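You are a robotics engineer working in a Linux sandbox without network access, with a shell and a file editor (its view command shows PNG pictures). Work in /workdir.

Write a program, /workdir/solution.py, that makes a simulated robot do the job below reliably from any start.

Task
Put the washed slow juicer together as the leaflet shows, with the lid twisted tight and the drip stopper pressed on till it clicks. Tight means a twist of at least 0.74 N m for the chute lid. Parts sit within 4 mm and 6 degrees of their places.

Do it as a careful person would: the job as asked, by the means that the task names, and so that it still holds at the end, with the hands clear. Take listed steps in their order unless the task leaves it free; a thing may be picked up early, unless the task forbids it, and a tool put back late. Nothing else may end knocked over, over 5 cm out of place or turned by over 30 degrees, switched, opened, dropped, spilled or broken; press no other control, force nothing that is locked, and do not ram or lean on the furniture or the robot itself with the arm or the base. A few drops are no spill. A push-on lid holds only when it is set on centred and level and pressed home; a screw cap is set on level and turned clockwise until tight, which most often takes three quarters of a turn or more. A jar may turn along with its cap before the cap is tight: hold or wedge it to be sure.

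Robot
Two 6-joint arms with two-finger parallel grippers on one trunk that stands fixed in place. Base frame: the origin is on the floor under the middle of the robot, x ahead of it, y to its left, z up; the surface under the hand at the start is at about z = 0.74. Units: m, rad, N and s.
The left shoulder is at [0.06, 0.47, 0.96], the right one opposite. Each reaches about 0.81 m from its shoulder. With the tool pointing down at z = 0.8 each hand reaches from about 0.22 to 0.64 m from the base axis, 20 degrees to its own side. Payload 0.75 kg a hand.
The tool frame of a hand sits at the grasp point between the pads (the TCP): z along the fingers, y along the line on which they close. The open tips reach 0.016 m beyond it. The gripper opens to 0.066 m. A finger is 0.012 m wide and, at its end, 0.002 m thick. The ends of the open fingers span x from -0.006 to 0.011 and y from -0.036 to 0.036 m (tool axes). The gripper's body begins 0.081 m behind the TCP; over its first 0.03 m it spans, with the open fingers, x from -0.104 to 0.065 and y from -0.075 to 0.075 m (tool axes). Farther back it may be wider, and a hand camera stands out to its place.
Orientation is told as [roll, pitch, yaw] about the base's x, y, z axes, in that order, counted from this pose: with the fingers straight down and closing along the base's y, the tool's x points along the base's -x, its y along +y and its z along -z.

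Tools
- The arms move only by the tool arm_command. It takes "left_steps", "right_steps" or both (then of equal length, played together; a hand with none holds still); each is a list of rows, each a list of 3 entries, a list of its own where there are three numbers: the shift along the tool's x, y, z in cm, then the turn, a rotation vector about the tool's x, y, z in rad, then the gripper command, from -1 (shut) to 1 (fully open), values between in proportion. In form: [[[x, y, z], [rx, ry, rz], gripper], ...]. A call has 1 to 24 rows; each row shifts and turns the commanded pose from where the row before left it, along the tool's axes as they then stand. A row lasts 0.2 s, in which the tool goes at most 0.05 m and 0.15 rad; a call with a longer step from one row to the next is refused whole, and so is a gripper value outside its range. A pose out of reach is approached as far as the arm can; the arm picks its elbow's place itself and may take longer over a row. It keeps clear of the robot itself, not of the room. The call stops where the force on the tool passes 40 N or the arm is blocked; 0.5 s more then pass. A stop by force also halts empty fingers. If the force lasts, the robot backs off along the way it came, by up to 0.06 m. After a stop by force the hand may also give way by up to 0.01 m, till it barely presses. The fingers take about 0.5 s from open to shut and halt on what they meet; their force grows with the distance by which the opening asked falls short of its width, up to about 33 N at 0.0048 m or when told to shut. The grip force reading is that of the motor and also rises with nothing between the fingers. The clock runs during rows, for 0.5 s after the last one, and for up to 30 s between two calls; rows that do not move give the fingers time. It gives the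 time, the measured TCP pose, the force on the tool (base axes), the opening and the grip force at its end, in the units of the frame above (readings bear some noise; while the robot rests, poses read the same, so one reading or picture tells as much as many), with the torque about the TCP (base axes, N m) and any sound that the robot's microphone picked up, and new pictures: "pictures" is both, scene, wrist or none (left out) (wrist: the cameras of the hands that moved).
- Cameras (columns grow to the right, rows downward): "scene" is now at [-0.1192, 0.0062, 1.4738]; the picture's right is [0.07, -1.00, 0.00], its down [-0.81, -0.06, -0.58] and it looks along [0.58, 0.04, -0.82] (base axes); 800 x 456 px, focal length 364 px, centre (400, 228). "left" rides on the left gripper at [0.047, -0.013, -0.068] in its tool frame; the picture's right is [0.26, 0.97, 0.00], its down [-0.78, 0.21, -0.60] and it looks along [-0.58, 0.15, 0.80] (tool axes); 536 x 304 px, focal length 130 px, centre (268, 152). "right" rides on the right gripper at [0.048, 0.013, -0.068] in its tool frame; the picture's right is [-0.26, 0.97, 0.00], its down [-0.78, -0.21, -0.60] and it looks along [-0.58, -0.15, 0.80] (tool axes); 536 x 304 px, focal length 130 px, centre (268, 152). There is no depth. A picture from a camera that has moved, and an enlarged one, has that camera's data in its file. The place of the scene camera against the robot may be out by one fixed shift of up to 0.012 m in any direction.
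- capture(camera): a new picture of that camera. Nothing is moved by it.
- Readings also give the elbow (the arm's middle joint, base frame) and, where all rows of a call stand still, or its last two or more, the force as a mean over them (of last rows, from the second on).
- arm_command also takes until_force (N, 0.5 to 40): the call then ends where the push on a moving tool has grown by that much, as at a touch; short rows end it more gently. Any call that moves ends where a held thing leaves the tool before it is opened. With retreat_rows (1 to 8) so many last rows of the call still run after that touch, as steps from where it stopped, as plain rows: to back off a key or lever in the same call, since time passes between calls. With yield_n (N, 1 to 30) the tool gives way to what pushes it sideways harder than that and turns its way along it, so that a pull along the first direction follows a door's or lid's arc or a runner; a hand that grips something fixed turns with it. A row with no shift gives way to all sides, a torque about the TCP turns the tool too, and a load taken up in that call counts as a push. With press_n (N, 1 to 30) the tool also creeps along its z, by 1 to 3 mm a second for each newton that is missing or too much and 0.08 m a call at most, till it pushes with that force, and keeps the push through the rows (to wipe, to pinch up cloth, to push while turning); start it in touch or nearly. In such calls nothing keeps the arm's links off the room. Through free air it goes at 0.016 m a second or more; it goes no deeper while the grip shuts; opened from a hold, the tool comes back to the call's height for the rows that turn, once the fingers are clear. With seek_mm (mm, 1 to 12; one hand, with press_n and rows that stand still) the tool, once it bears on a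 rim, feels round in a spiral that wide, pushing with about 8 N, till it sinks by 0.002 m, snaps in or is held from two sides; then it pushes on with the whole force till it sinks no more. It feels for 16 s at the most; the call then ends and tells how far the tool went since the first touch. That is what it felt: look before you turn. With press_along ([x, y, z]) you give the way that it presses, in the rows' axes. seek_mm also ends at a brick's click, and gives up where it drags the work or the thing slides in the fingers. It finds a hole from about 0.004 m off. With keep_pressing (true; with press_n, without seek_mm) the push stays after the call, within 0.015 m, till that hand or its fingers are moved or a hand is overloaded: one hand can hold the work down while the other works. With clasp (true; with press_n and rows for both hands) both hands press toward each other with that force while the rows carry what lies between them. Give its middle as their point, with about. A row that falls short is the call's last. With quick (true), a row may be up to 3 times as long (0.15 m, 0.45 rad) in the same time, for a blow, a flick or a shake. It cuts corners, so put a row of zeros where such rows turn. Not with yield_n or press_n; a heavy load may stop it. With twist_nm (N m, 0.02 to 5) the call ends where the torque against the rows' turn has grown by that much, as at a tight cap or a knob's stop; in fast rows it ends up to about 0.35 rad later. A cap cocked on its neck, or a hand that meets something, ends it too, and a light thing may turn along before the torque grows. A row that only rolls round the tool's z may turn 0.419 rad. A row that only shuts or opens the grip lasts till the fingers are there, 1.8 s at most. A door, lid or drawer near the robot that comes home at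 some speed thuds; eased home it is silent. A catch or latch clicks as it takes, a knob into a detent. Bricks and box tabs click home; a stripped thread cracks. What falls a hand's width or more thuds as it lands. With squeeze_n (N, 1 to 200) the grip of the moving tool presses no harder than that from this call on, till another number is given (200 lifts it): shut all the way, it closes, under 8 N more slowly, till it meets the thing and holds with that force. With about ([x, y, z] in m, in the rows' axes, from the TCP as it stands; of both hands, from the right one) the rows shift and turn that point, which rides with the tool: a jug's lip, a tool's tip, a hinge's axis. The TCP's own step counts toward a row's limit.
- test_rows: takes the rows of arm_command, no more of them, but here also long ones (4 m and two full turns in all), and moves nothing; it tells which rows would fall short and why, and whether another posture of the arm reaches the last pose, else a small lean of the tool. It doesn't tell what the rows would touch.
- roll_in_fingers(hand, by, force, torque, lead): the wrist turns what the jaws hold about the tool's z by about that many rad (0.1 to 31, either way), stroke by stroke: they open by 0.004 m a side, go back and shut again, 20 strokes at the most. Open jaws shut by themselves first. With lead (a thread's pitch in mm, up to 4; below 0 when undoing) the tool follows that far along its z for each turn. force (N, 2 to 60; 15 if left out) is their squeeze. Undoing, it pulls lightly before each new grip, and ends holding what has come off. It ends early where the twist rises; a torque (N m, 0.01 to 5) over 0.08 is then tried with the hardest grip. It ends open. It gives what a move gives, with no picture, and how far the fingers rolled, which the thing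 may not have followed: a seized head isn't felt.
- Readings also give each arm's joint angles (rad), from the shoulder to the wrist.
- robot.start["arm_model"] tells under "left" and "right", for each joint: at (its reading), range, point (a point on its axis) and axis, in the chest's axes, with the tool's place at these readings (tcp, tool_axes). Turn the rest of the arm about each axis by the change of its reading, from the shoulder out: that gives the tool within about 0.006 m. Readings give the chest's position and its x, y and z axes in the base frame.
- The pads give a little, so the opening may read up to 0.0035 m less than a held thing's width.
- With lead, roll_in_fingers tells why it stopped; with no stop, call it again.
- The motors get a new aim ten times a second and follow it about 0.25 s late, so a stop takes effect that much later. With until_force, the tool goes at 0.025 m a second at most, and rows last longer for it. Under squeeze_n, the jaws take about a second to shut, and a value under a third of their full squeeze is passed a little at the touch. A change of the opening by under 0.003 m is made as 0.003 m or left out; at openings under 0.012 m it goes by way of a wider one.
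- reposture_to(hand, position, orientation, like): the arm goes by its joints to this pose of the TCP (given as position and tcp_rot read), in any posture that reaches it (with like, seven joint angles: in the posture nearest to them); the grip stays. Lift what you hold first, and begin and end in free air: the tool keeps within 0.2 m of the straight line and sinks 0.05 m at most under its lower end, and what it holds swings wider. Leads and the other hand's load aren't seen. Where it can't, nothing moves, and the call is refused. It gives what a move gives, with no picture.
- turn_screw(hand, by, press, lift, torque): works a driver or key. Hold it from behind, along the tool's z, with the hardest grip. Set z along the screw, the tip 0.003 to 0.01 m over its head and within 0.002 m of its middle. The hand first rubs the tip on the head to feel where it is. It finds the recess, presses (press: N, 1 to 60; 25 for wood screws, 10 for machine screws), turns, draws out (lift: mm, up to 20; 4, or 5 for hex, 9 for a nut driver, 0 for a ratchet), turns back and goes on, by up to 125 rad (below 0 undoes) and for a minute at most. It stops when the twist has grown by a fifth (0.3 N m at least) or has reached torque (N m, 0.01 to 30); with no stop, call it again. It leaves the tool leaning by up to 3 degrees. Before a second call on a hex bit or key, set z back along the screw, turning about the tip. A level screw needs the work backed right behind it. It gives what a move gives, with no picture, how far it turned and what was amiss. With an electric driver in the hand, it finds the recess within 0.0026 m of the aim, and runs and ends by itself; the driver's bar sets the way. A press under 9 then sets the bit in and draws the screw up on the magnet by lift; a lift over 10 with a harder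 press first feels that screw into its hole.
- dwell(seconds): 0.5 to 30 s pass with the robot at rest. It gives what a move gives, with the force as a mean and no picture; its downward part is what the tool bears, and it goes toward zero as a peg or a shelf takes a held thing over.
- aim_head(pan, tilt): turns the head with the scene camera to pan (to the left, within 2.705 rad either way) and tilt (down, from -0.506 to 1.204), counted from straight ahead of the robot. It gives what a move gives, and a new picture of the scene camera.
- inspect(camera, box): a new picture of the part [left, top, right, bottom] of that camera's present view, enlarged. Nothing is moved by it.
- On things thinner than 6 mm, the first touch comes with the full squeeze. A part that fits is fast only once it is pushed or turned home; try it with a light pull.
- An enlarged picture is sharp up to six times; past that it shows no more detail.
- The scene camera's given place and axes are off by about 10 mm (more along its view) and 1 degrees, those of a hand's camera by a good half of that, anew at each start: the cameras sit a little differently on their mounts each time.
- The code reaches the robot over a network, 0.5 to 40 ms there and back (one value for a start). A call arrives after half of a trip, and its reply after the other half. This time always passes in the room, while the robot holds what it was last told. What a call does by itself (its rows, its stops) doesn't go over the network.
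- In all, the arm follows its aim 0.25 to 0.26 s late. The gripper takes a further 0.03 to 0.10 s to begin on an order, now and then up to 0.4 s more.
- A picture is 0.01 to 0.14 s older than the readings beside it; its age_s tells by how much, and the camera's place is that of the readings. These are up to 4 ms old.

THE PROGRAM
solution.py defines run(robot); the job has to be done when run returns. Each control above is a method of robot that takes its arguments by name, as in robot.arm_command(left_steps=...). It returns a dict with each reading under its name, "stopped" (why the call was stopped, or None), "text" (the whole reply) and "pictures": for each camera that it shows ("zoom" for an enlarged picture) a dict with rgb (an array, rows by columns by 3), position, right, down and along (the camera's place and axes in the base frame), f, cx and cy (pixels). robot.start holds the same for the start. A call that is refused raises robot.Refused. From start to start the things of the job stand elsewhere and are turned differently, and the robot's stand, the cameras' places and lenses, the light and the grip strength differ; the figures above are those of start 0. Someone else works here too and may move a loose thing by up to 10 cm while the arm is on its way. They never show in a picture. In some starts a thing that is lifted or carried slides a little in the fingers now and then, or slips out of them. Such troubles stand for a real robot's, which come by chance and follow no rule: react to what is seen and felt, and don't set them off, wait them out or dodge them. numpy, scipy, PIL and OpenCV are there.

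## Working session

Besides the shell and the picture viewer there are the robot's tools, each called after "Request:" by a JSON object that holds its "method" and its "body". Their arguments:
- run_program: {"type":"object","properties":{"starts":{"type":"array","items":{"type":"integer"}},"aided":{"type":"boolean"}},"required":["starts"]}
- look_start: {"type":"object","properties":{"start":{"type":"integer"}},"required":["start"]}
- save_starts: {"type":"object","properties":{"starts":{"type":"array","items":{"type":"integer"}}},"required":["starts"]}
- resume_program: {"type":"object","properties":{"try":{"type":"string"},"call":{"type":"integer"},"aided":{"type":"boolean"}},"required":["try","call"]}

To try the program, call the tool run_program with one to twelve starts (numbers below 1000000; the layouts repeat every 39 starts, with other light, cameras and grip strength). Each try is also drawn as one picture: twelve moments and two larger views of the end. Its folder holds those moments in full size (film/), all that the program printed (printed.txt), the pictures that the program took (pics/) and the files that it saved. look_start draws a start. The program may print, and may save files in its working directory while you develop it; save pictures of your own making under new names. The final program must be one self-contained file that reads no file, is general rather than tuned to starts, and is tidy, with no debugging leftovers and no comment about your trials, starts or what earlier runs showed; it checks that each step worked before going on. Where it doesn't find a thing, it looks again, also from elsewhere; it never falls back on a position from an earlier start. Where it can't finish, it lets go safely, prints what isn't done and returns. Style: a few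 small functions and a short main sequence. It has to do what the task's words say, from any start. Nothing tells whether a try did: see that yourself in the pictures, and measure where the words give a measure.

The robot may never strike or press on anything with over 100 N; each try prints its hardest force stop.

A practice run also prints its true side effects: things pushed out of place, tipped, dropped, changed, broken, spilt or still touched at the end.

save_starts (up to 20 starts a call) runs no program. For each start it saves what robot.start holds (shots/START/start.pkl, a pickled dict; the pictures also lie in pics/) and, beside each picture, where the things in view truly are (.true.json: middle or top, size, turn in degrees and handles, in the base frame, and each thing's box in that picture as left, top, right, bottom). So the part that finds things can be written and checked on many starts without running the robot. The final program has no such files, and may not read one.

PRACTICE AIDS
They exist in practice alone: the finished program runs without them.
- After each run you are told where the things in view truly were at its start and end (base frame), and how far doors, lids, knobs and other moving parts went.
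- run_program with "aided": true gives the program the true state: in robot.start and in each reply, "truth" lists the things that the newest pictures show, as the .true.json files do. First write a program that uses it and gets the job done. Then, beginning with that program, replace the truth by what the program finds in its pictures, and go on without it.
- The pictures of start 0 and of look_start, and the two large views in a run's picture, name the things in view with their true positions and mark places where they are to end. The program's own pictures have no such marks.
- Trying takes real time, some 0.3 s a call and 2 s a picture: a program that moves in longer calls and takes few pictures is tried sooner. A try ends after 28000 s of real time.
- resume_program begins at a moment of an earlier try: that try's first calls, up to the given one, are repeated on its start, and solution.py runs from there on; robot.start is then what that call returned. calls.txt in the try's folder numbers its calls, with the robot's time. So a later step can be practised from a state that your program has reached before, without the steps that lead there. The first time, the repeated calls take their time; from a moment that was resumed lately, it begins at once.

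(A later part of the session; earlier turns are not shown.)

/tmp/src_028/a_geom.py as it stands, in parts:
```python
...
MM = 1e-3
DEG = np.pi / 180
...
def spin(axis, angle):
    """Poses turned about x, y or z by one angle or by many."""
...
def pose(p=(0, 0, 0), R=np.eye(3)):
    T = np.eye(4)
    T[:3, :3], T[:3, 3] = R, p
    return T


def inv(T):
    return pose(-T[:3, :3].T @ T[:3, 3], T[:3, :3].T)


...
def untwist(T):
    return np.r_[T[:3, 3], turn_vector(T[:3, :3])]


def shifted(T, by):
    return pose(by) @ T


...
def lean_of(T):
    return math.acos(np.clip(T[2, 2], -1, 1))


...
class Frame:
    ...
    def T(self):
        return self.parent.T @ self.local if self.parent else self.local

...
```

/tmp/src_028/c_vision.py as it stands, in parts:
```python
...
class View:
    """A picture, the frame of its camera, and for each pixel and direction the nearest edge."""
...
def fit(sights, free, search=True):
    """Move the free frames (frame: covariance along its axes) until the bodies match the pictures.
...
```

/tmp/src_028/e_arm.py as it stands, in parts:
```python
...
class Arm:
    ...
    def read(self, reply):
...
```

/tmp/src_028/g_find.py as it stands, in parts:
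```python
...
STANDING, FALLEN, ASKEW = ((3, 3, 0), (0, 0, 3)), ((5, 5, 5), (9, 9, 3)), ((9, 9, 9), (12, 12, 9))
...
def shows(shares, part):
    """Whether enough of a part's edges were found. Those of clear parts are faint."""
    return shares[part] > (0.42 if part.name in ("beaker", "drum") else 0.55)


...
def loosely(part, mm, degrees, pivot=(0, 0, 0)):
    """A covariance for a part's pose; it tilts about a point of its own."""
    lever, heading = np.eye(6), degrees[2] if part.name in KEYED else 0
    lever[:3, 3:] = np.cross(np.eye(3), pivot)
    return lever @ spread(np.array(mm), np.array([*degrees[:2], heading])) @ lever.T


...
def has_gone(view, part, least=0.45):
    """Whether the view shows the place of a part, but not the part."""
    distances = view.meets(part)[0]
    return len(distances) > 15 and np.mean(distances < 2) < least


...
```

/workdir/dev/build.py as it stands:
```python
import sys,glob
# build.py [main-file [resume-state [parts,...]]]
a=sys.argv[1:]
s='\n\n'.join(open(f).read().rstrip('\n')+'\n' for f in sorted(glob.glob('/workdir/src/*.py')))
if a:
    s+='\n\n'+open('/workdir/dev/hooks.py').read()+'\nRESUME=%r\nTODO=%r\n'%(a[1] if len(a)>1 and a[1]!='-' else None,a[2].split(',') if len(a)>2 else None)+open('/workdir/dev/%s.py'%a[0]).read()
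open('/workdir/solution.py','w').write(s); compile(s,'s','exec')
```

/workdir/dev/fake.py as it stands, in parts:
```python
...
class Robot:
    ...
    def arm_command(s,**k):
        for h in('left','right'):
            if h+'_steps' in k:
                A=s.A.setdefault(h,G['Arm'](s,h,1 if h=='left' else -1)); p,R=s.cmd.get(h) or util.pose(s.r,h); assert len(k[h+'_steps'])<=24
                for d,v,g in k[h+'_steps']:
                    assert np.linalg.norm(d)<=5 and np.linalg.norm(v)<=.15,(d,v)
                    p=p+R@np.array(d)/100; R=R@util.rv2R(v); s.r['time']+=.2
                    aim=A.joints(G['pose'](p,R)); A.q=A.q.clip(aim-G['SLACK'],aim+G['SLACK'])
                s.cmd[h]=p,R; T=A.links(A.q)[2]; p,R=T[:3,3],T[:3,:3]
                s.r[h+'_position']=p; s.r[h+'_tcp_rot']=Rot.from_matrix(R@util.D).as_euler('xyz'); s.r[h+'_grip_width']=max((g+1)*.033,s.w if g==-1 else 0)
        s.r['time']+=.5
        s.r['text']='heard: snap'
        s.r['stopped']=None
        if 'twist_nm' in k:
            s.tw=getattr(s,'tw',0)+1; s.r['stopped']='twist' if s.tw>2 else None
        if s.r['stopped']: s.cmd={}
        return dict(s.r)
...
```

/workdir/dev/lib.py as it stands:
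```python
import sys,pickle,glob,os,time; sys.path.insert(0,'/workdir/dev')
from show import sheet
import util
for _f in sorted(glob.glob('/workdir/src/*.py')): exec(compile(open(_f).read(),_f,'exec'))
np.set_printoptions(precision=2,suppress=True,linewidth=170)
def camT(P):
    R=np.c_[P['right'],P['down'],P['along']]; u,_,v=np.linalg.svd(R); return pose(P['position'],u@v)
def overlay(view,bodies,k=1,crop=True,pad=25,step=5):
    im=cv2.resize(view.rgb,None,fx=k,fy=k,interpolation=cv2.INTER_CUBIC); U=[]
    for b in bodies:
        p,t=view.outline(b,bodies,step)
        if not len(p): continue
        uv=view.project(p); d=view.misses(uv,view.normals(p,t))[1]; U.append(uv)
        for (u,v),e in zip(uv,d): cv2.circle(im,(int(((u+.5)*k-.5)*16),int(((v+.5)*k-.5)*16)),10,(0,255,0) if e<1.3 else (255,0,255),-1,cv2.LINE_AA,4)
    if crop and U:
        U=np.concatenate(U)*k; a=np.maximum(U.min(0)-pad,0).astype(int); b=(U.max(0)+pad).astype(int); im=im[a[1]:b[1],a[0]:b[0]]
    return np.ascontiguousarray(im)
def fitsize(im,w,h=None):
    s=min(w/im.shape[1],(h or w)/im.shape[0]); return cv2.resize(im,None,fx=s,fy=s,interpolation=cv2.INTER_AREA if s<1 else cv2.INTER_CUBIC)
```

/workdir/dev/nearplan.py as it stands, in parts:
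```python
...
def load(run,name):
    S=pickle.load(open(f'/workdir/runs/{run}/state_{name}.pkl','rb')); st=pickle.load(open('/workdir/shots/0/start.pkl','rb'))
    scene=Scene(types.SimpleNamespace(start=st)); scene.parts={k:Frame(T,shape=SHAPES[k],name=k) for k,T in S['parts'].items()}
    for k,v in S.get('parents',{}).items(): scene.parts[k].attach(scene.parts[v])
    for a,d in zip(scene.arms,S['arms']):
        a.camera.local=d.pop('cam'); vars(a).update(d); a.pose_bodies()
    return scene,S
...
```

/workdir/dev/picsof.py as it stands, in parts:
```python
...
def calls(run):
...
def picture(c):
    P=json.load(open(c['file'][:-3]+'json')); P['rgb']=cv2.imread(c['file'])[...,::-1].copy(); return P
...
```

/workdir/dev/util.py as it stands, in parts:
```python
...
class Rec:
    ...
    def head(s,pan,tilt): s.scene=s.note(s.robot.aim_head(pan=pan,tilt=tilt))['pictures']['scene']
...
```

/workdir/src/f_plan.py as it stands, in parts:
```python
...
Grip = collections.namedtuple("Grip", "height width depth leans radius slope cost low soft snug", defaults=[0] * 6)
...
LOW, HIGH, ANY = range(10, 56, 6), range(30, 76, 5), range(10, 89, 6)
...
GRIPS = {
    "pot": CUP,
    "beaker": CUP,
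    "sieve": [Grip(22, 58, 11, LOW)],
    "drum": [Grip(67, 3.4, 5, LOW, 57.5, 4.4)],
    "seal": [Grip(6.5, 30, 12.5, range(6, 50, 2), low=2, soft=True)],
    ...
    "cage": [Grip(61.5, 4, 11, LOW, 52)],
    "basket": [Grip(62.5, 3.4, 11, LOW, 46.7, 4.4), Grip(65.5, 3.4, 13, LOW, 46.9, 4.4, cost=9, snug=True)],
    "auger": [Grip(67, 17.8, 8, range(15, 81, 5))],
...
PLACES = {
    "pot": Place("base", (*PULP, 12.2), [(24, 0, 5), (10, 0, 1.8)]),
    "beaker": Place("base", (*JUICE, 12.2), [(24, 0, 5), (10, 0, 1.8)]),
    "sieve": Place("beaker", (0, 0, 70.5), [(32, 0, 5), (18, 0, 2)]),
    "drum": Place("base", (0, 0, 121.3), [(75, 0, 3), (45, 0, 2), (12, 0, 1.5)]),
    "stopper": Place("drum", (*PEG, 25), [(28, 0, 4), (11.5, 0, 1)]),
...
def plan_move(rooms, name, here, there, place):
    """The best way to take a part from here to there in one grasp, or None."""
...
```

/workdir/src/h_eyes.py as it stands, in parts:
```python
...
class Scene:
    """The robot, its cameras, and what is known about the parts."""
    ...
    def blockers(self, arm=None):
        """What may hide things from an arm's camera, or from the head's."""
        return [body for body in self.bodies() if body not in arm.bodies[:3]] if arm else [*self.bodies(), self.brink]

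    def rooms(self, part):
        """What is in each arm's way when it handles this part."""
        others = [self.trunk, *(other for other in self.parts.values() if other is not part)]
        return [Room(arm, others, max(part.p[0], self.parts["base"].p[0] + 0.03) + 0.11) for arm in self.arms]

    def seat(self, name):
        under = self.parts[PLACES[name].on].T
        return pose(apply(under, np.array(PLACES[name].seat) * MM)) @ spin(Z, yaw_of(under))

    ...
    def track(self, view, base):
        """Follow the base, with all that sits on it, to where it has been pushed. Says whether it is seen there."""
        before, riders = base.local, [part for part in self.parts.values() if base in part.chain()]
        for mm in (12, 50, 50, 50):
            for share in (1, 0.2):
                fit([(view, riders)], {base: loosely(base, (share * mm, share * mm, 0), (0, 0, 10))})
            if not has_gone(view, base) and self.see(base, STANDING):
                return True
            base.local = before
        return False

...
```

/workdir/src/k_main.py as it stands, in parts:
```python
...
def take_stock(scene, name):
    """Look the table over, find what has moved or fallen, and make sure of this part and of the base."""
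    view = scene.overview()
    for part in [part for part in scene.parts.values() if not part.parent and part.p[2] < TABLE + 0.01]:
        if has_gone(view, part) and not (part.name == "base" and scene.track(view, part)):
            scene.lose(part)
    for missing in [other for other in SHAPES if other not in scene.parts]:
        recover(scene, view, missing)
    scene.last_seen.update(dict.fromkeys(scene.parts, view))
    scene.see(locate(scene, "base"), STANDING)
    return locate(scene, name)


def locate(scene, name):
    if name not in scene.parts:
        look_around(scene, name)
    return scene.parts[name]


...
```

```bash
cd /workdir && export OMP_NUM_THREADS=1 OPENBLAS_NUM_THREADS=1 && cat > dev/tracktest.py <<'E'
from picsof import *
from nearplan import load
rs=np.random.default_rng(1)
def ov(scene,C,n):
    h=[picture(C[n]),picture(C[n+1])]; return View(dict(h[0],rgb=np.hstack([x['rgb'] for x in h])),scene.head,scene.blockers())
def see(self,part,doubt):
    return shows(fit([(V,[part])],{part:loosely(part,*doubt)})[0],part)
Scene.see=see
scene,S=load('028_start117','lid'); C=calls('028_start117'); scene.head.local=S['head']
scene.parts['lid'].local=pose((.4865,.0215,.928)); V=ov(scene,C,549); b=scene.parts['base']; T=b.T
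t0=time.process_time(); print(has_gone(V,b),scene.track(V,b),untwist(inv(T)@b.T)/([MM]*3+[DEG]*3),time.process_time()-t0)
for run in sys.argv[1:]:
  C=calls(run)
  for step in ('pot','sieve','drum','seal','auger','hopper'):
    scene,S=load(run,step); scene.head.local=S['head']; n=S['n']+1
    while 'box\': [0, 114' not in C[n]['args']: n+=1
    V=ov(scene,C,n); b=scene.parts['base']; T=b.T; out=[]
    for d in (.012,.04,.07,.1,.1):
        a=rs.uniform(0,7); b.local=shifted(T@spin(Z,rs.uniform(-15,15)*DEG),d*np.array([np.cos(a),np.sin(a),0])); t0=time.process_time()
        g=has_gone(V,b); ok=scene.track(V,b); e=untwist(inv(T)@b.T)/([MM]*3+[DEG]*3)
        out.append('%d%d %.1f/%.1f %.0fs'%(g,ok,np.hypot(*e[:2]),e[5],time.process_time()-t0))
    print(run,step,' | '.join(out),flush=True)
E
cd dev && timeout 550 python3 tracktest.py 028_start123 028_start128 028_start134
```

```text
True True [-6.01  7.49  0.   -0.   -0.   -8.16] 1.125794723
028_start123 pot 11 0.2/-0.0 1s | 11 0.2/-0.0 1s | 11 0.2/-0.0 1s | 11 0.2/-0.0 1s | 11 0.2/-0.0 1s
028_start123 sieve 11 0.1/0.1 1s | 11 0.1/0.1 1s | 11 0.1/0.1 1s | 11 0.1/0.1 1s | 11 0.1/0.1 1s
028_start123 drum 01 0.1/0.0 1s | 11 0.1/0.0 1s | 11 0.1/0.0 1s | 11 0.1/0.0 1s | 11 0.1/0.0 1s
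028_start123 seal 11 0.1/0.1 1s | 11 0.1/0.1 1s | 11 0.1/0.1 2s | 11 0.1/0.1 2s | 11 0.1/0.1 2s
028_start123 auger 11 0.1/0.1 1s | 11 0.1/0.1 1s | 11 0.1/0.1 2s | 11 0.1/0.1 2s | 11 0.1/0.1 2s
028_start123 hopper 11 0.1/0.1 1s | 11 0.1/0.1 1s | 11 0.1/0.1 1s | 11 0.1/0.1 2s | 11 0.1/0.1 2s
028_start128 pot 11 0.0/-0.0 1s | 11 0.0/-0.0 1s | 11 0.0/-0.0 1s | 11 0.0/-0.0 1s | 11 0.0/-0.0 1s
028_start128 sieve 11 0.1/0.0 1s | 11 0.1/0.0 1s | 11 0.1/0.0 1s | 11 0.1/0.0 1s | 11 0.1/0.0 1s
028_start128 drum 01 0.1/0.0 1s | 11 0.1/0.0 1s | 11 0.1/0.0 1s | 11 0.1/0.0 1s | 11 0.1/0.0 1s
028_start128 seal 11 0.1/-0.0 1s | 11 0.1/-0.0 1s | 11 0.1/-0.0 2s | 11 0.1/-0.0 2s | 11 0.1/-0.0 2s
028_start128 auger 01 0.1/0.1 1s | 11 0.1/0.1 1s | 11 0.1/0.1 1s | 11 0.1/0.1 2s | 11 0.1/0.1 2s
028_start128 hopper 11 0.2/0.1 1s | 11 0.2/0.1 1s | 11 0.2/0.1 2s | 11 0.2/0.1 3s | 11 0.2/0.1 2s
028_start134 pot 11 0.1/-0.1 1s | 11 0.1/-0.1 1s | 11 0.2/-0.1 1s | 11 0.1/-0.1 1s | 11 0.1/-0.1 1s
028_start134 sieve 01 0.1/0.0 1s | 11 0.1/0.0 1s | 11 0.1/0.0 1s | 11 0.1/0.0 1s | 11 0.1/0.0 1s
028_start134 drum 01 0.1/0.1 1s | 11 0.1/0.1 1s | 11 0.2/-0.0 1s | 11 0.1/0.1 1s | 11 0.1/0.1 1s
028_start134 seal 11 0.0/0.2 1s | 11 0.0/0.2 1s | 11 0.0/0.2 2s | 11 0.0/0.2 2s | 11 0.0/0.2 2s
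028_start134 auger 11 0.1/0.1 1s | 11 0.1/0.1 1s | 11 0.1/0.1 2s | 11 0.1/0.1 2s | 11 0.1/0.1 2s
028_start134 hopper 11 0.1/0.1 1s | 11 0.1/0.1 1s | 11 0.1/0.1 1s | 11 0.1/0.1 2s | 11 0.1/0.1 2s
```

```bash
cd /workdir && export OMP_NUM_THREADS=1 OPENBLAS_NUM_THREADS=1 && python3 - <<'E'
def sub(f,a,b):
    s=open(f).read(); assert s.count(a)==1,(f,a,s.count(a)); open(f,'w').write(s.replace(a,b))
sub('src/k_main.py','''        if has_gone(view, part) and not (part.name == "base" and scene.track(view, part)):''','''        if not (part.name == "base" and scene.track(view, part)) and has_gone(view, part):''')
sub('src/k_main.py','''    scene.see(locate(scene, "base"), STANDING)
''','''    locate(scene, "base")
''')
sub('src/h_eyes.py','''        """Follow the base, with all that sits on it, to where it has been pushed. Says whether it is seen there."""''','''        """Fit the base anew with all that sits on it, as it may have been pushed. Says whether it is seen."""''')
sub('src/h_eyes.py','''for mm in (12, 50, 50, 50):''','''for mm in (12, 50, 50):''')
E
cat > dev/ledge.py <<'E'
from nearplan import *
import itertools
for run in ('028_start120','025_start81','025_start86','023_start55'):
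  scene,S=load(run,'basket'); part=scene.parts['basket']; seat=scene.seat('basket')
  for grips in ([Grip(65.5, 3.4, 13, LOW, 46.9, 4.4, cost=9, snug=True)],[Grip(63.2, 3.4, 16, LOW, 46.8, 4.4, cost=9, low=4.5, snug=True)],[Grip(64.5, 3.4, 16, LOW, 46.8, 4.4, cost=9, low=4.5, snug=True)]):
    GRIPS['basket']=grips; out=[]; t0=time.process_time()
    for a in (0,90,180,270):
        for r,z,t in((2.3,3.6,4.3),):
            part.local=seat@spin(Z,a*DEG)@pose((r*MM,0,z*MM))@spin(Y,-t*DEG)
            p=plan_move(scene.rooms(part),'basket',part.T,seat,PLACES['basket'])
            out.append(p and '%s lean %.0f cost %.1f drop %.0f'%(p.arm.name,180-lean_of(p.hold.pose)/DEG,p.cost,p.drop))
    print(run,grips[0][:3],out,'%.0fs'%(time.process_time()-t0),flush=True)
E
grep -n "STATE basket" -A75 runs/028_start120/log.txt | grep -v "per view\|fit " | cut -c1-200 | head -60; cd dev && timeout 500 python3 ledge.py
```

```text
460:345 360s STATE basket {'arm_command': '144:264s', 'aim_head': '1:2s', 'inspectscene': '129:213s', 'inspectleft': '53:64s', 'inspectright': '18:22s'} cpu 143 mem 237664
461-345 360s - clear_hands  0.0s
463-348 360s       base 462.5 48.5 z0.0 t0.0 y-93 | true 467 38 z0..182 t0 y-94
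464-348 360s       drum 475.6 46.2 z121.1 t0.2 y-93 | true 481 36 z120..200 t0 y-93
466-348 360s PLAN basket left lean 22 flip 0 pinch 1 cost 8.9 drop 19 4.9s
467-348 360s - plan_part  4.9s
468-349 370s   travel l miss 4
471-351 370s       basket 275.1 501.7 z-0.0 t0.0 y0 | true 281 492 z0..68 t0 y142
474-353 370s       basket 275.0 501.7 z-0.0 t0.0 y0 | true 281 492 z0..68 t0 y142
475-354 373s   glide l x1 miss [ 0.3  0.3 -0.2] 0.3deg F [ 1.5 -0.2  2.9] Mz 0.0 w23.1
476-355 374s - grasp w2.2 g26.8 0.0s
477-356 376s   glide l x1 miss [-1.5  0.7 -0.7] 0.9deg F [ 0.5  0.5 -5.4] Mz -0.03 w2.1
480-358 376s       basket 276.5 500.5 z40.6 t0.6 y1 | true 283 491 z40..109 t1 y142
481-358 376s - pick_up  2.1s
482-359 381s   travel l miss 11
485-361 381s       basket 480.4 42.5 z198.0 t2.0 y-130 | true 485 32 z196..268 t2 y11
486-362 384s   glide l x1 miss [1.1 0.1 3.2] 0.5deg F [ 11.6 -12.7   3.6] Mz 0.0 w2.1
487-363 384s   trim l x1 miss [-0.5 -0.3  0.9] 0.4deg F [ 5.4 -6.4 -1.6] Mz 0.03 w2.1
490-365 384s       basket 487.4 48.1 z212.6 t0.1 y-129 | true 492 38 z212..281 t0 y12
492-366 388s   glide l x1 miss [ 0.3 -0.9 -1.1] 0.3deg F [ 0.4 -0.9  1.9] Mz 0.03 w2.1
495-368 388s       basket 486.7 48.9 z171.1 t0.3 y-129 | true 491 39 z171..239 t0 y12
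497-369 390s   glide l x1 miss [0.4 0.3 0.3] 0.0deg F [ 2.6 -2.5  2.5] Mz 0.05 w2.1
498-370 392s   glide l x1 miss [-0.7 -0.1 -2.5] 0.3deg F [-0.8 -0.6  2.6] Mz 0.04 w2.1
499-372 393s   trim l x2 miss [-0.8  0.3 -0.5] 0.3deg F [ 2.7 -2.1 -0.5] Mz 0.08 w2.1
502-374 393s       basket 487.4 47.3 z144.6 t0.3 y-129 | true 492 37 z144..213 t0 y12
503-376 397s   glide l x1 miss [-1.1 -1.1  3.5] 0.1deg F [-5.2  5.6 -3.6] Mz -0.01 w11.1
506-378 397s       basket 488.0 45.4 z129.3 t4.3 y-93 | true 492 35 z124..202 t4 y9
507-378 397s - set_down  7.5s
508-379 403s   travel l miss 5
509-379 403s - clear_hands  0.1s
511-382 403s       base 462.5 48.4 z0.0 t0.0 y-93 | true 467 38 z0..182 t0 y-94
512-382 403s       drum 475.7 46.2 z121.0 t0.1 y-93 | true 481 36 z120..200 t0 y-93
514-382 403s PLAN basket None 15.2s
515-382 403s PLAN basket None 4.3s
516-382 403s PLAN basket None 4.7s
517-382 403s PLAN basket None 3.7s
518-382 403s PLAN basket None 3.9s
519-382 403s PLAN basket None 5.4s
520-382 403s TROUBLE in plan_part Trouble no grasp takes the basket to its place
521-382 403s - clear_hands  0.0s
523-385 403s       base 462.5 48.4 z0.0 t0.0 y-93 | true 467 38 z0..182 t0 y-94
524-385 403s       drum 475.7 46.2 z121.0 t0.1 y-93 | true 481 36 z120..200 t0 y-93
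526-385 403s PLAN basket None 15.6s
527-385 403s PLAN basket None 4.3s
528-385 403s PLAN basket None 4.6s
529-385 403s PLAN basket None 3.6s
530-385 403s PLAN basket None 4.0s
531-385 403s PLAN basket None 5.6s
532-385 403s TROUBLE in plan_part Trouble no grasp takes the basket to its place
533-385 403s - clear_hands  0.0s
535-388 403s       base 462.5 48.4 z0.0 t0.0 y-93 | true 467 38 z0..182 t0 y-94
028_start120 (65.5, 3.4, 13) [None, None, None, None] 30s
028_start120 (63.2, 3.4, 16) ['left lean 28 cost 20.6 drop 13', 'left lean 28 cost 24.0 drop 14', 'left lean 22 cost 20.2 drop 13', 'left lean 22 cost 19.6 drop 12'] 28s
028_start120 (64.5, 3.4, 16) ['left lean 22 cost 19.3 drop 11', 'left lean 28 cost 21.8 drop 12', 'left lean 22 cost 19.3 drop 12', 'left lean 22 cost 18.9 drop 11'] 23s
025_start81 (65.5, 3.4, 13) [None, None, 'left lean 17 cost 23.9 drop 13', None] 26s
025_start81 (63.2, 3.4, 16) [None, None, 'left lean 22 cost 19.7 drop 13', 'left lean 22 cost 19.9 drop 13'] 27s
025_start81 (64.5, 3.4, 16) ['left lean 28 cost 21.5 drop 11', 'left lean 28 cost 19.7 drop 11', 'left lean 22 cost 18.8 drop 11', 'left lean 22 cost 19.0 drop 11'] 27s
025_start86 (65.5, 3.4, 13) [None, None, None, None] 19s
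025_start86 (63.2, 3.4, 16) [None, None, 'left lean 28 cost 22.2 drop 13', 'left lean 34 cost 20.6 drop 13'] 18s
025_start86 (64.5, 3.4, 16) ['left lean 28 cost 23.4 drop 11', None, 'left lean 34 cost 20.4 drop 13', 'left lean 34 cost 19.6 drop 12'] 17s
023_start55 (65.5, 3.4, 13) [None, None, None, None] 6s
023_start55 (63.2, 3.4, 16) [None, None, None, None] 5s
023_start55 (64.5, 3.4, 16) [None, None, None, None] 5s
```

```bash
cd /workdir && export OMP_NUM_THREADS=1 OPENBLAS_NUM_THREADS=1 && python3 - <<'E'
def sub(f,a,b):
    s=open(f).read(); assert s.count(a)==1,(f,a,s.count(a)); open(f,'w').write(s.replace(a,b))
sub('src/f_plan.py','''    "basket": [Grip(62.5, 3.4, 11, LOW, 46.7, 4.4), Grip(65.5, 3.4, 13, LOW, 46.9, 4.4, cost=9, snug=True)],''','''    "basket": [Grip(62.5, 3.4, 11, LOW, 46.7, 4.4), Grip(65.5, 3.4, 13, LOW, 46.9, 4.4, cost=9, snug=True),
               Grip(64.5, 3.4, 16, LOW[2:6], 46.8, 4.4, cost=15, low=4.5, snug=True)],''')
E
diff dev/main_log.py dev/main_caught.py; sed -i 's/025_start81/028_start120/' dev/main_caught.py; python3 dev/build.py main_caught basket basket,auger; sed -n 376,381p runs/028_start120/calls.txt
```

```text
16c16
<             path=find_state(robot,RESUME); scene=load_state(robot,path); Scene=lambda r:scene; survey=lambda s:None
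---
>             path='/workdir/runs/025_start81/state_basket.pkl'; scene=load_state(robot,path); Scene=lambda r:scene; survey=lambda s:log('on seat',find_on_seat(s,s.parts['basket'],s.seat('basket')),est(s.parts['basket']))
376 397.4 s arm_command
377 397.4 s inspect
378 397.5 s inspect
379 403.1 s arm_command
380 403.1 s inspect
381 403.1 s inspect
```

Request:
{"method": "resume_program", "body": {"try": "028_start120", "call": 379, "aided": true}}

```text
start 120: the program ran to its end; ended at 535 s after 109 calls; force stops 0; side effects: none; picture: runs/033_start120/film.png
truly, at the start (base frame, m): juicer motor base middle [0.467, 0.038, 0.831], turned -94.0 degrees; juice beaker middle [0.657, -0.285, 0.782], turned -21.0 degrees; pulp pot middle [0.358, -0.167, 0.782], turned 154.0 degrees; froth sieve middle [0.269, -0.011, 0.753], turned 176.0 degrees; juicer drum middle [0.457, 0.302, 0.78], turned -88.0 degrees; shaft seal middle [0.293, 0.335, 0.745], turned 17.0 degrees; wiper cage middle [0.454, 0.467, 0.773], turned -78.0 degrees; strainer basket middle [0.281, 0.492, 0.774], turned 142.0 degrees; juicer auger middle [0.495, -0.305, 0.778], turned -90.0 degrees; fruit hopper middle [0.377, -0.332, 0.763], turned 17.0 degrees; fruit pusher middle [0.246, -0.325, 0.786], turned -42.0 degrees; drip stopper middle [0.226, 0.318, 0.749], turned -163.0 degrees; chute lid middle [0.49, -0.16, 0.777], turned -90.0 degrees
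truly, at the end (base frame, m): juicer motor base middle [0.467, 0.038, 0.831], turned -94.0 degrees; juice beaker middle [0.41, 0.111, 0.794], turned 16.0 degrees; pulp pot middle [0.399, -0.028, 0.795], turned 156.0 degrees; froth sieve middle [0.409, 0.11, 0.836], turned -158.0 degrees; juicer drum middle [0.482, 0.036, 0.9], turned -93.0 degrees; shaft seal middle [0.492, 0.037, 0.871], turned 150.0 degrees; wiper cage middle [0.493, 0.037, 0.899], turned -76.0 degrees; strainer basket middle [0.492, 0.038, 0.9], turned -54.0 degrees; juicer auger middle [0.492, 0.037, 0.914], turned 8.0 degrees; fruit hopper middle [0.377, -0.332, 0.763], turned 17.0 degrees; fruit pusher middle [0.246, -0.325, 0.786], turned -42.0 degrees; drip stopper middle [0.421, 0.101, 0.895], turned -39.0 degrees; chute lid middle [0.49, -0.16, 0.777], turned -90.0 degrees
The juicer is put together.
```

```bash
cd /workdir && grep -v "per view\|fit " runs/033_start120/log.txt | cut -c1-200 | head -90
```

```text
346 403s       basket 488.2 45.4 z129.1 t4.3 y-93 | true 492 35 z124..202 t4 y9
346 403s on seat True basket 488.2 45.4 z129.1 t4.3 y-93
346 403s STATE basket {'inspectscene': '1:1s'} cpu 1 mem 116292
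346 403s - clear_hands  0.0s
349 403s       base 462.5 48.4 z0.0 t0.0 y-93 | true 467 38 z0..182 t0 y-94
349 403s       drum 475.6 46.2 z121.1 t0.1 y-93 | true 481 36 z120..200 t0 y-93
349 403s PLAN basket left lean 22 flip 1 pinch 1 cost 30.1 drop 11 17.0s
349 403s - plan_part  17.2s
351 431s   travel l miss 3
353 431s       basket 488.0 45.5 z129.3 t4.4 y-93 | true 492 35 z124..202 t4 y9
355 431s       basket 488.0 45.5 z129.3 t4.4 y-93 | true 492 35 z124..202 t4 y9
356 435s   glide l x1 miss [-1.3 -0.5  4.1] 0.7deg F [ 2.4 -2.4  3. ] Mz -0.09 w11.1
360 438s   trim l x4 miss [-0.4 -0.9  3.8] 0.8deg F [ 0.4 -1.1 -3.9] Mz -0.07 w11.1
361 439s - grasp w3.0 g26.8 0.0s
362 441s   glide l x1 miss [-0.6  0.   0.8] 0.3deg F [-10.3  11.   -4.4] Mz 0.11 w2.9
364 441s       basket 490.1 45.4 z169.4 t4.3 y-93 | true 495 35 z164..242 t4 y7
364 441s - pick_up  4.3s
367 454s   travel l miss 1
369 454s       basket 487.0 47.9 z214.5 t0.3 y-153 | true 492 38 z214..282 t0 y-54
370 457s   glide l x1 miss [-1.1 -1.1 -1.9] 0.5deg F [ 1.8 -1.7  3.1] Mz 0.05 w2.9
372 457s       basket 488.4 49.6 z172.6 t0.1 y-153 | true 493 39 z172..240 t0 y-53
373 459s   trim l x1 miss [-0.5 -0.5 -1.3] 0.4deg F [-0.3 -0.3  0.7] Mz 0.05 w2.9
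375 459s       basket 487.5 48.5 z172.3 t0.2 y-153 | true 492 38 z172..240 t0 y-54
376 462s   glide l x1 miss [-0.3  0.2 -3.2] 0.4deg F [0.2 0.3 3. ] Mz 0.04 w2.9
378 462s       basket 487.5 47.7 z139.7 t0.4 y-153 | true 492 37 z139..208 t0 y-54
382 466s   trim l x4 miss [-0.9 -0.6 -1.2] 0.3deg F [ 0.3 -0.6 -0.7] Mz 0.03 w2.9
384 466s       basket 488.2 48.4 z138.3 t0.3 y-153 | true 493 38 z138..206 t0 y-54
388 471s   trim l x4 miss [-0.9  0.4 -1.9] 0.4deg F [-4.4  3.1 -1. ] Mz 0.07 w2.9
390 471s       basket 488.2 47.7 z138.5 t0.3 y-153 | true 493 37 z138..207 t0 y-54
394 475s   trim l x4 miss [-0.3 -0.7 -1.3] 0.2deg F [-3.   2.5 -2.9] Mz -0.04 w2.9
396 475s       basket 487.1 48.5 z138.0 t0.1 y-153 | true 492 38 z138..206 t0 y-54
398 479s   glide l x1 miss [-1.5 -0.1 -2.7] 0.4deg F [-8.   8.1 -4.3] Mz -0.06 w12.0
400 479s       basket 487.0 48.3 z126.5 t0.1 y-93 | true 492 38 z126..194 t0 y-54
400 479s - set_down  12.1s
401 485s   travel l miss 5
401 485s - clear_hands  0.2s
404 485s       base 462.5 48.4 z0.0 t0.0 y-93 | true 467 38 z0..182 t0 y-94
404 485s       drum 476.0 46.0 z121.1 t0.2 y-93 | true 482 36 z120..200 t0 y-93
404 485s DONE basket [0.7 0.6 0.1] | true 492 38 z126..194 t0 y-54
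404 485s STATE auger {'inspectscene': '18:32s', 'arm_command': '30:54s', 'inspectleft': '11:13s'} cpu 39 mem 228828
404 485s - clear_hands  0.0s
407 485s       base 462.4 48.4 z0.0 t0.0 y-93 | true 467 38 z0..182 t0 y-94
407 485s       drum 476.1 46.0 z121.1 t0.1 y-93 | true 482 36 z120..200 t0 y-93
407 485s PLAN auger right lean 40 flip 0 pinch 0 cost 2.1 drop 0 0.1s
407 485s - plan_part  0.1s
408 492s   travel r miss 3
410 492s       auger 491.3 -294.8 z0.0 t0.0 y0 | true 495 -305 z0..76 t0 y-90
412 492s       auger 491.1 -294.9 z0.0 t0.0 y0 | true 495 -305 z0..76 t0 y-90
413 495s   glide r x1 miss [0.2 2.8 0.2] 0.6deg F [-5.9 -3.8  2.6] Mz -0.04 w37.6
414 496s   trim r x1 miss [-1.2  0.1 -0. ] 0.5deg F [ 1.8  1.7 -0.1] Mz -0.04 w37.6
415 497s - grasp w16.8 g27.1 0.0s
416 498s   glide r x1 miss [1.9 1.  3.8] 0.2deg F [ 2.1  1.3 -7. ] Mz 0.02 w16.8
418 498s       auger 489.1 -296.0 z36.0 t0.3 y-0 | true 493 -306 z36..113 t0 y-90
418 498s - pick_up  1.9s
419 504s   travel r miss 12
421 504s       auger 480.9 47.9 z196.9 t1.8 y99 | true 486 37 z196..275 t2 y9
422 506s   glide r x1 miss [-0.2  0.4  3.1] 0.4deg F [ 0.   1.4 -5.9] Mz 0.06 w16.8
424 506s       auger 487.3 46.7 z208.9 t0.7 y98 | true 491 36 z209..287 t1 y8
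425 509s   glide r x1 miss [-0.7  0.3  2.8] 0.3deg F [ 9.4 12.2  1.5] Mz 0.02 w16.8
427 509s       auger 486.2 46.3 z178.1 t0.4 y98 | true 491 36 z178..255 t1 y8
428 511s   glide r x1 miss [-0.9  1.2 -2. ] 0.3deg F [3.1 3.6 1.4] Mz 0.05 w16.8
430 511s       auger 487.3 46.0 z165.5 t0.3 y98 | true 492 36 z165..242 t1 y8
434 516s   trim r x4 miss [ 0.   0.  -1.7] 0.3deg F [-3.4 -3.6 -1.5] Mz 0.04 w16.8
436 516s       auger 486.8 47.2 z165.2 t0.5 y98 | true 492 37 z165..242 t0 y8
437 518s   glide r x1 miss [-0.4 -0.  -3.3] 0.1deg F [-3.6 -5.7 -1.2] Mz -0.04 w16.8
439 520s   trim r x2 miss [-0.1  0.  -1.6] 0.2deg F [-10.6 -11.5  -3.1] Mz 0.03 w16.8
440 521s   glide r x1 miss [-0.7 -0.7 -4.8] 0.5deg F [ 0.8 -0.1  2. ] Mz 0.0 w16.8
442 522s   trim r x2 miss [-0.2 -0.2 -1.6] 0.2deg F [-7.9 -8.8 -1.6] Mz 0.0 w16.8
444 522s       auger 486.2 47.2 z136.2 t0.2 y98 | true 491 37 z136..212 t0 y8
447 527s   glide r x1 miss [-0.4 -0.8 -4.2] 0.9deg F [9.2 9.3 0.1] Mz -0.01 w25.7
449 527s       auger 487.0 47.7 z135.8 t0.1 y-93 | true 492 37 z136..212 t0 y8
449 527s - set_down  9.4s
450 533s   travel r miss 5
450 533s - clear_hands  0.1s
453 533s       base 462.5 48.5 z0.0 t0.0 y-93 | true 467 38 z0..182 t0 y-94
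453 533s       drum 476.2 46.0 z121.0 t0.1 y-93 | true 482 36 z120..200 t0 y-93
453 533s DONE auger [1.  1.3 0.1] | true 492 37 z136..212 t0 y8
454 533s END base 467 38 z0..182 t0 y-94 | drum 482 36 z120..200 t0 y-93 | pot 399 -28 z12..97 t0 y156 | beaker 410 111 z12..97 t0 y16 | sieve 409 110 z83..109 t0 y-158 | seal 492 37 z126..136 t0 y150
454 533s cpu 54
```

```bash
cd /workdir && export OMP_NUM_THREADS=1 OPENBLAS_NUM_THREADS=1 && python3 dev/build.py main_log && rm -rf /tmp/src_034 && cp -r src /tmp/src_034 && timeout 550 python3 dev/fake.py 3 2>&1 | tail -20
```

```text
Stopped: the left arm was stopped: twist. Not done: lid, hopper, pusher.
3 time 341 calls 437 ['401 294s TROUBLE in turn_lid Stopped the left arm was stopped: twist', '417 314s TROUBLE in turn_lid Stopped the left arm was stopped: twist', '433 335s TROUBLE in turn_lid Stopped the left arm was stopped: twist'] none [] worst (9.8, 'cage')
```

```bash
cd /workdir && export OMP_NUM_THREADS=1 OPENBLAS_NUM_THREADS=1 && grep -n "twist\|worst" dev/fake.py | cut -c1-260; sed -i "s/'twist' if/'torque' if/; s/stopped='twist'/stopped='torque'/" dev/fake.py; grep -h "arm_command stopped" runs/028*/log.txt | sed 's/.*hand): //' | cut -c1-50 | sort | uniq -c; timeout 550 python3 dev/fake.py 3 2>&1 | tail
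```

```text
28:        if 'twist_nm' in k:
29:            s.tw=getattr(s,'tw',0)+1; s.r['stopped']='twist' if s.tw>2 else None
45:    G['run'](rb); print(tag,'time',round(rb.r['time']),'calls',G['TR'].n,[l.strip() for l in open('log.txt') if 'TROUBLE' in l],'none',[l.split()[3] for l in open('log.txt') if 'PLAN' in l and 'None' in l],'worst',max((float(l.split('cost ')[1].split()[0]),
      1 the force on the tool passed its limit at 40 N (th
      1 the force on the tool passed its limit at 41 N (th
     18 the torque grew by the amount asked; the commanded
The juicer is put together.
3 time 365 calls 483 [] none [] worst (9.8, 'cage')
```

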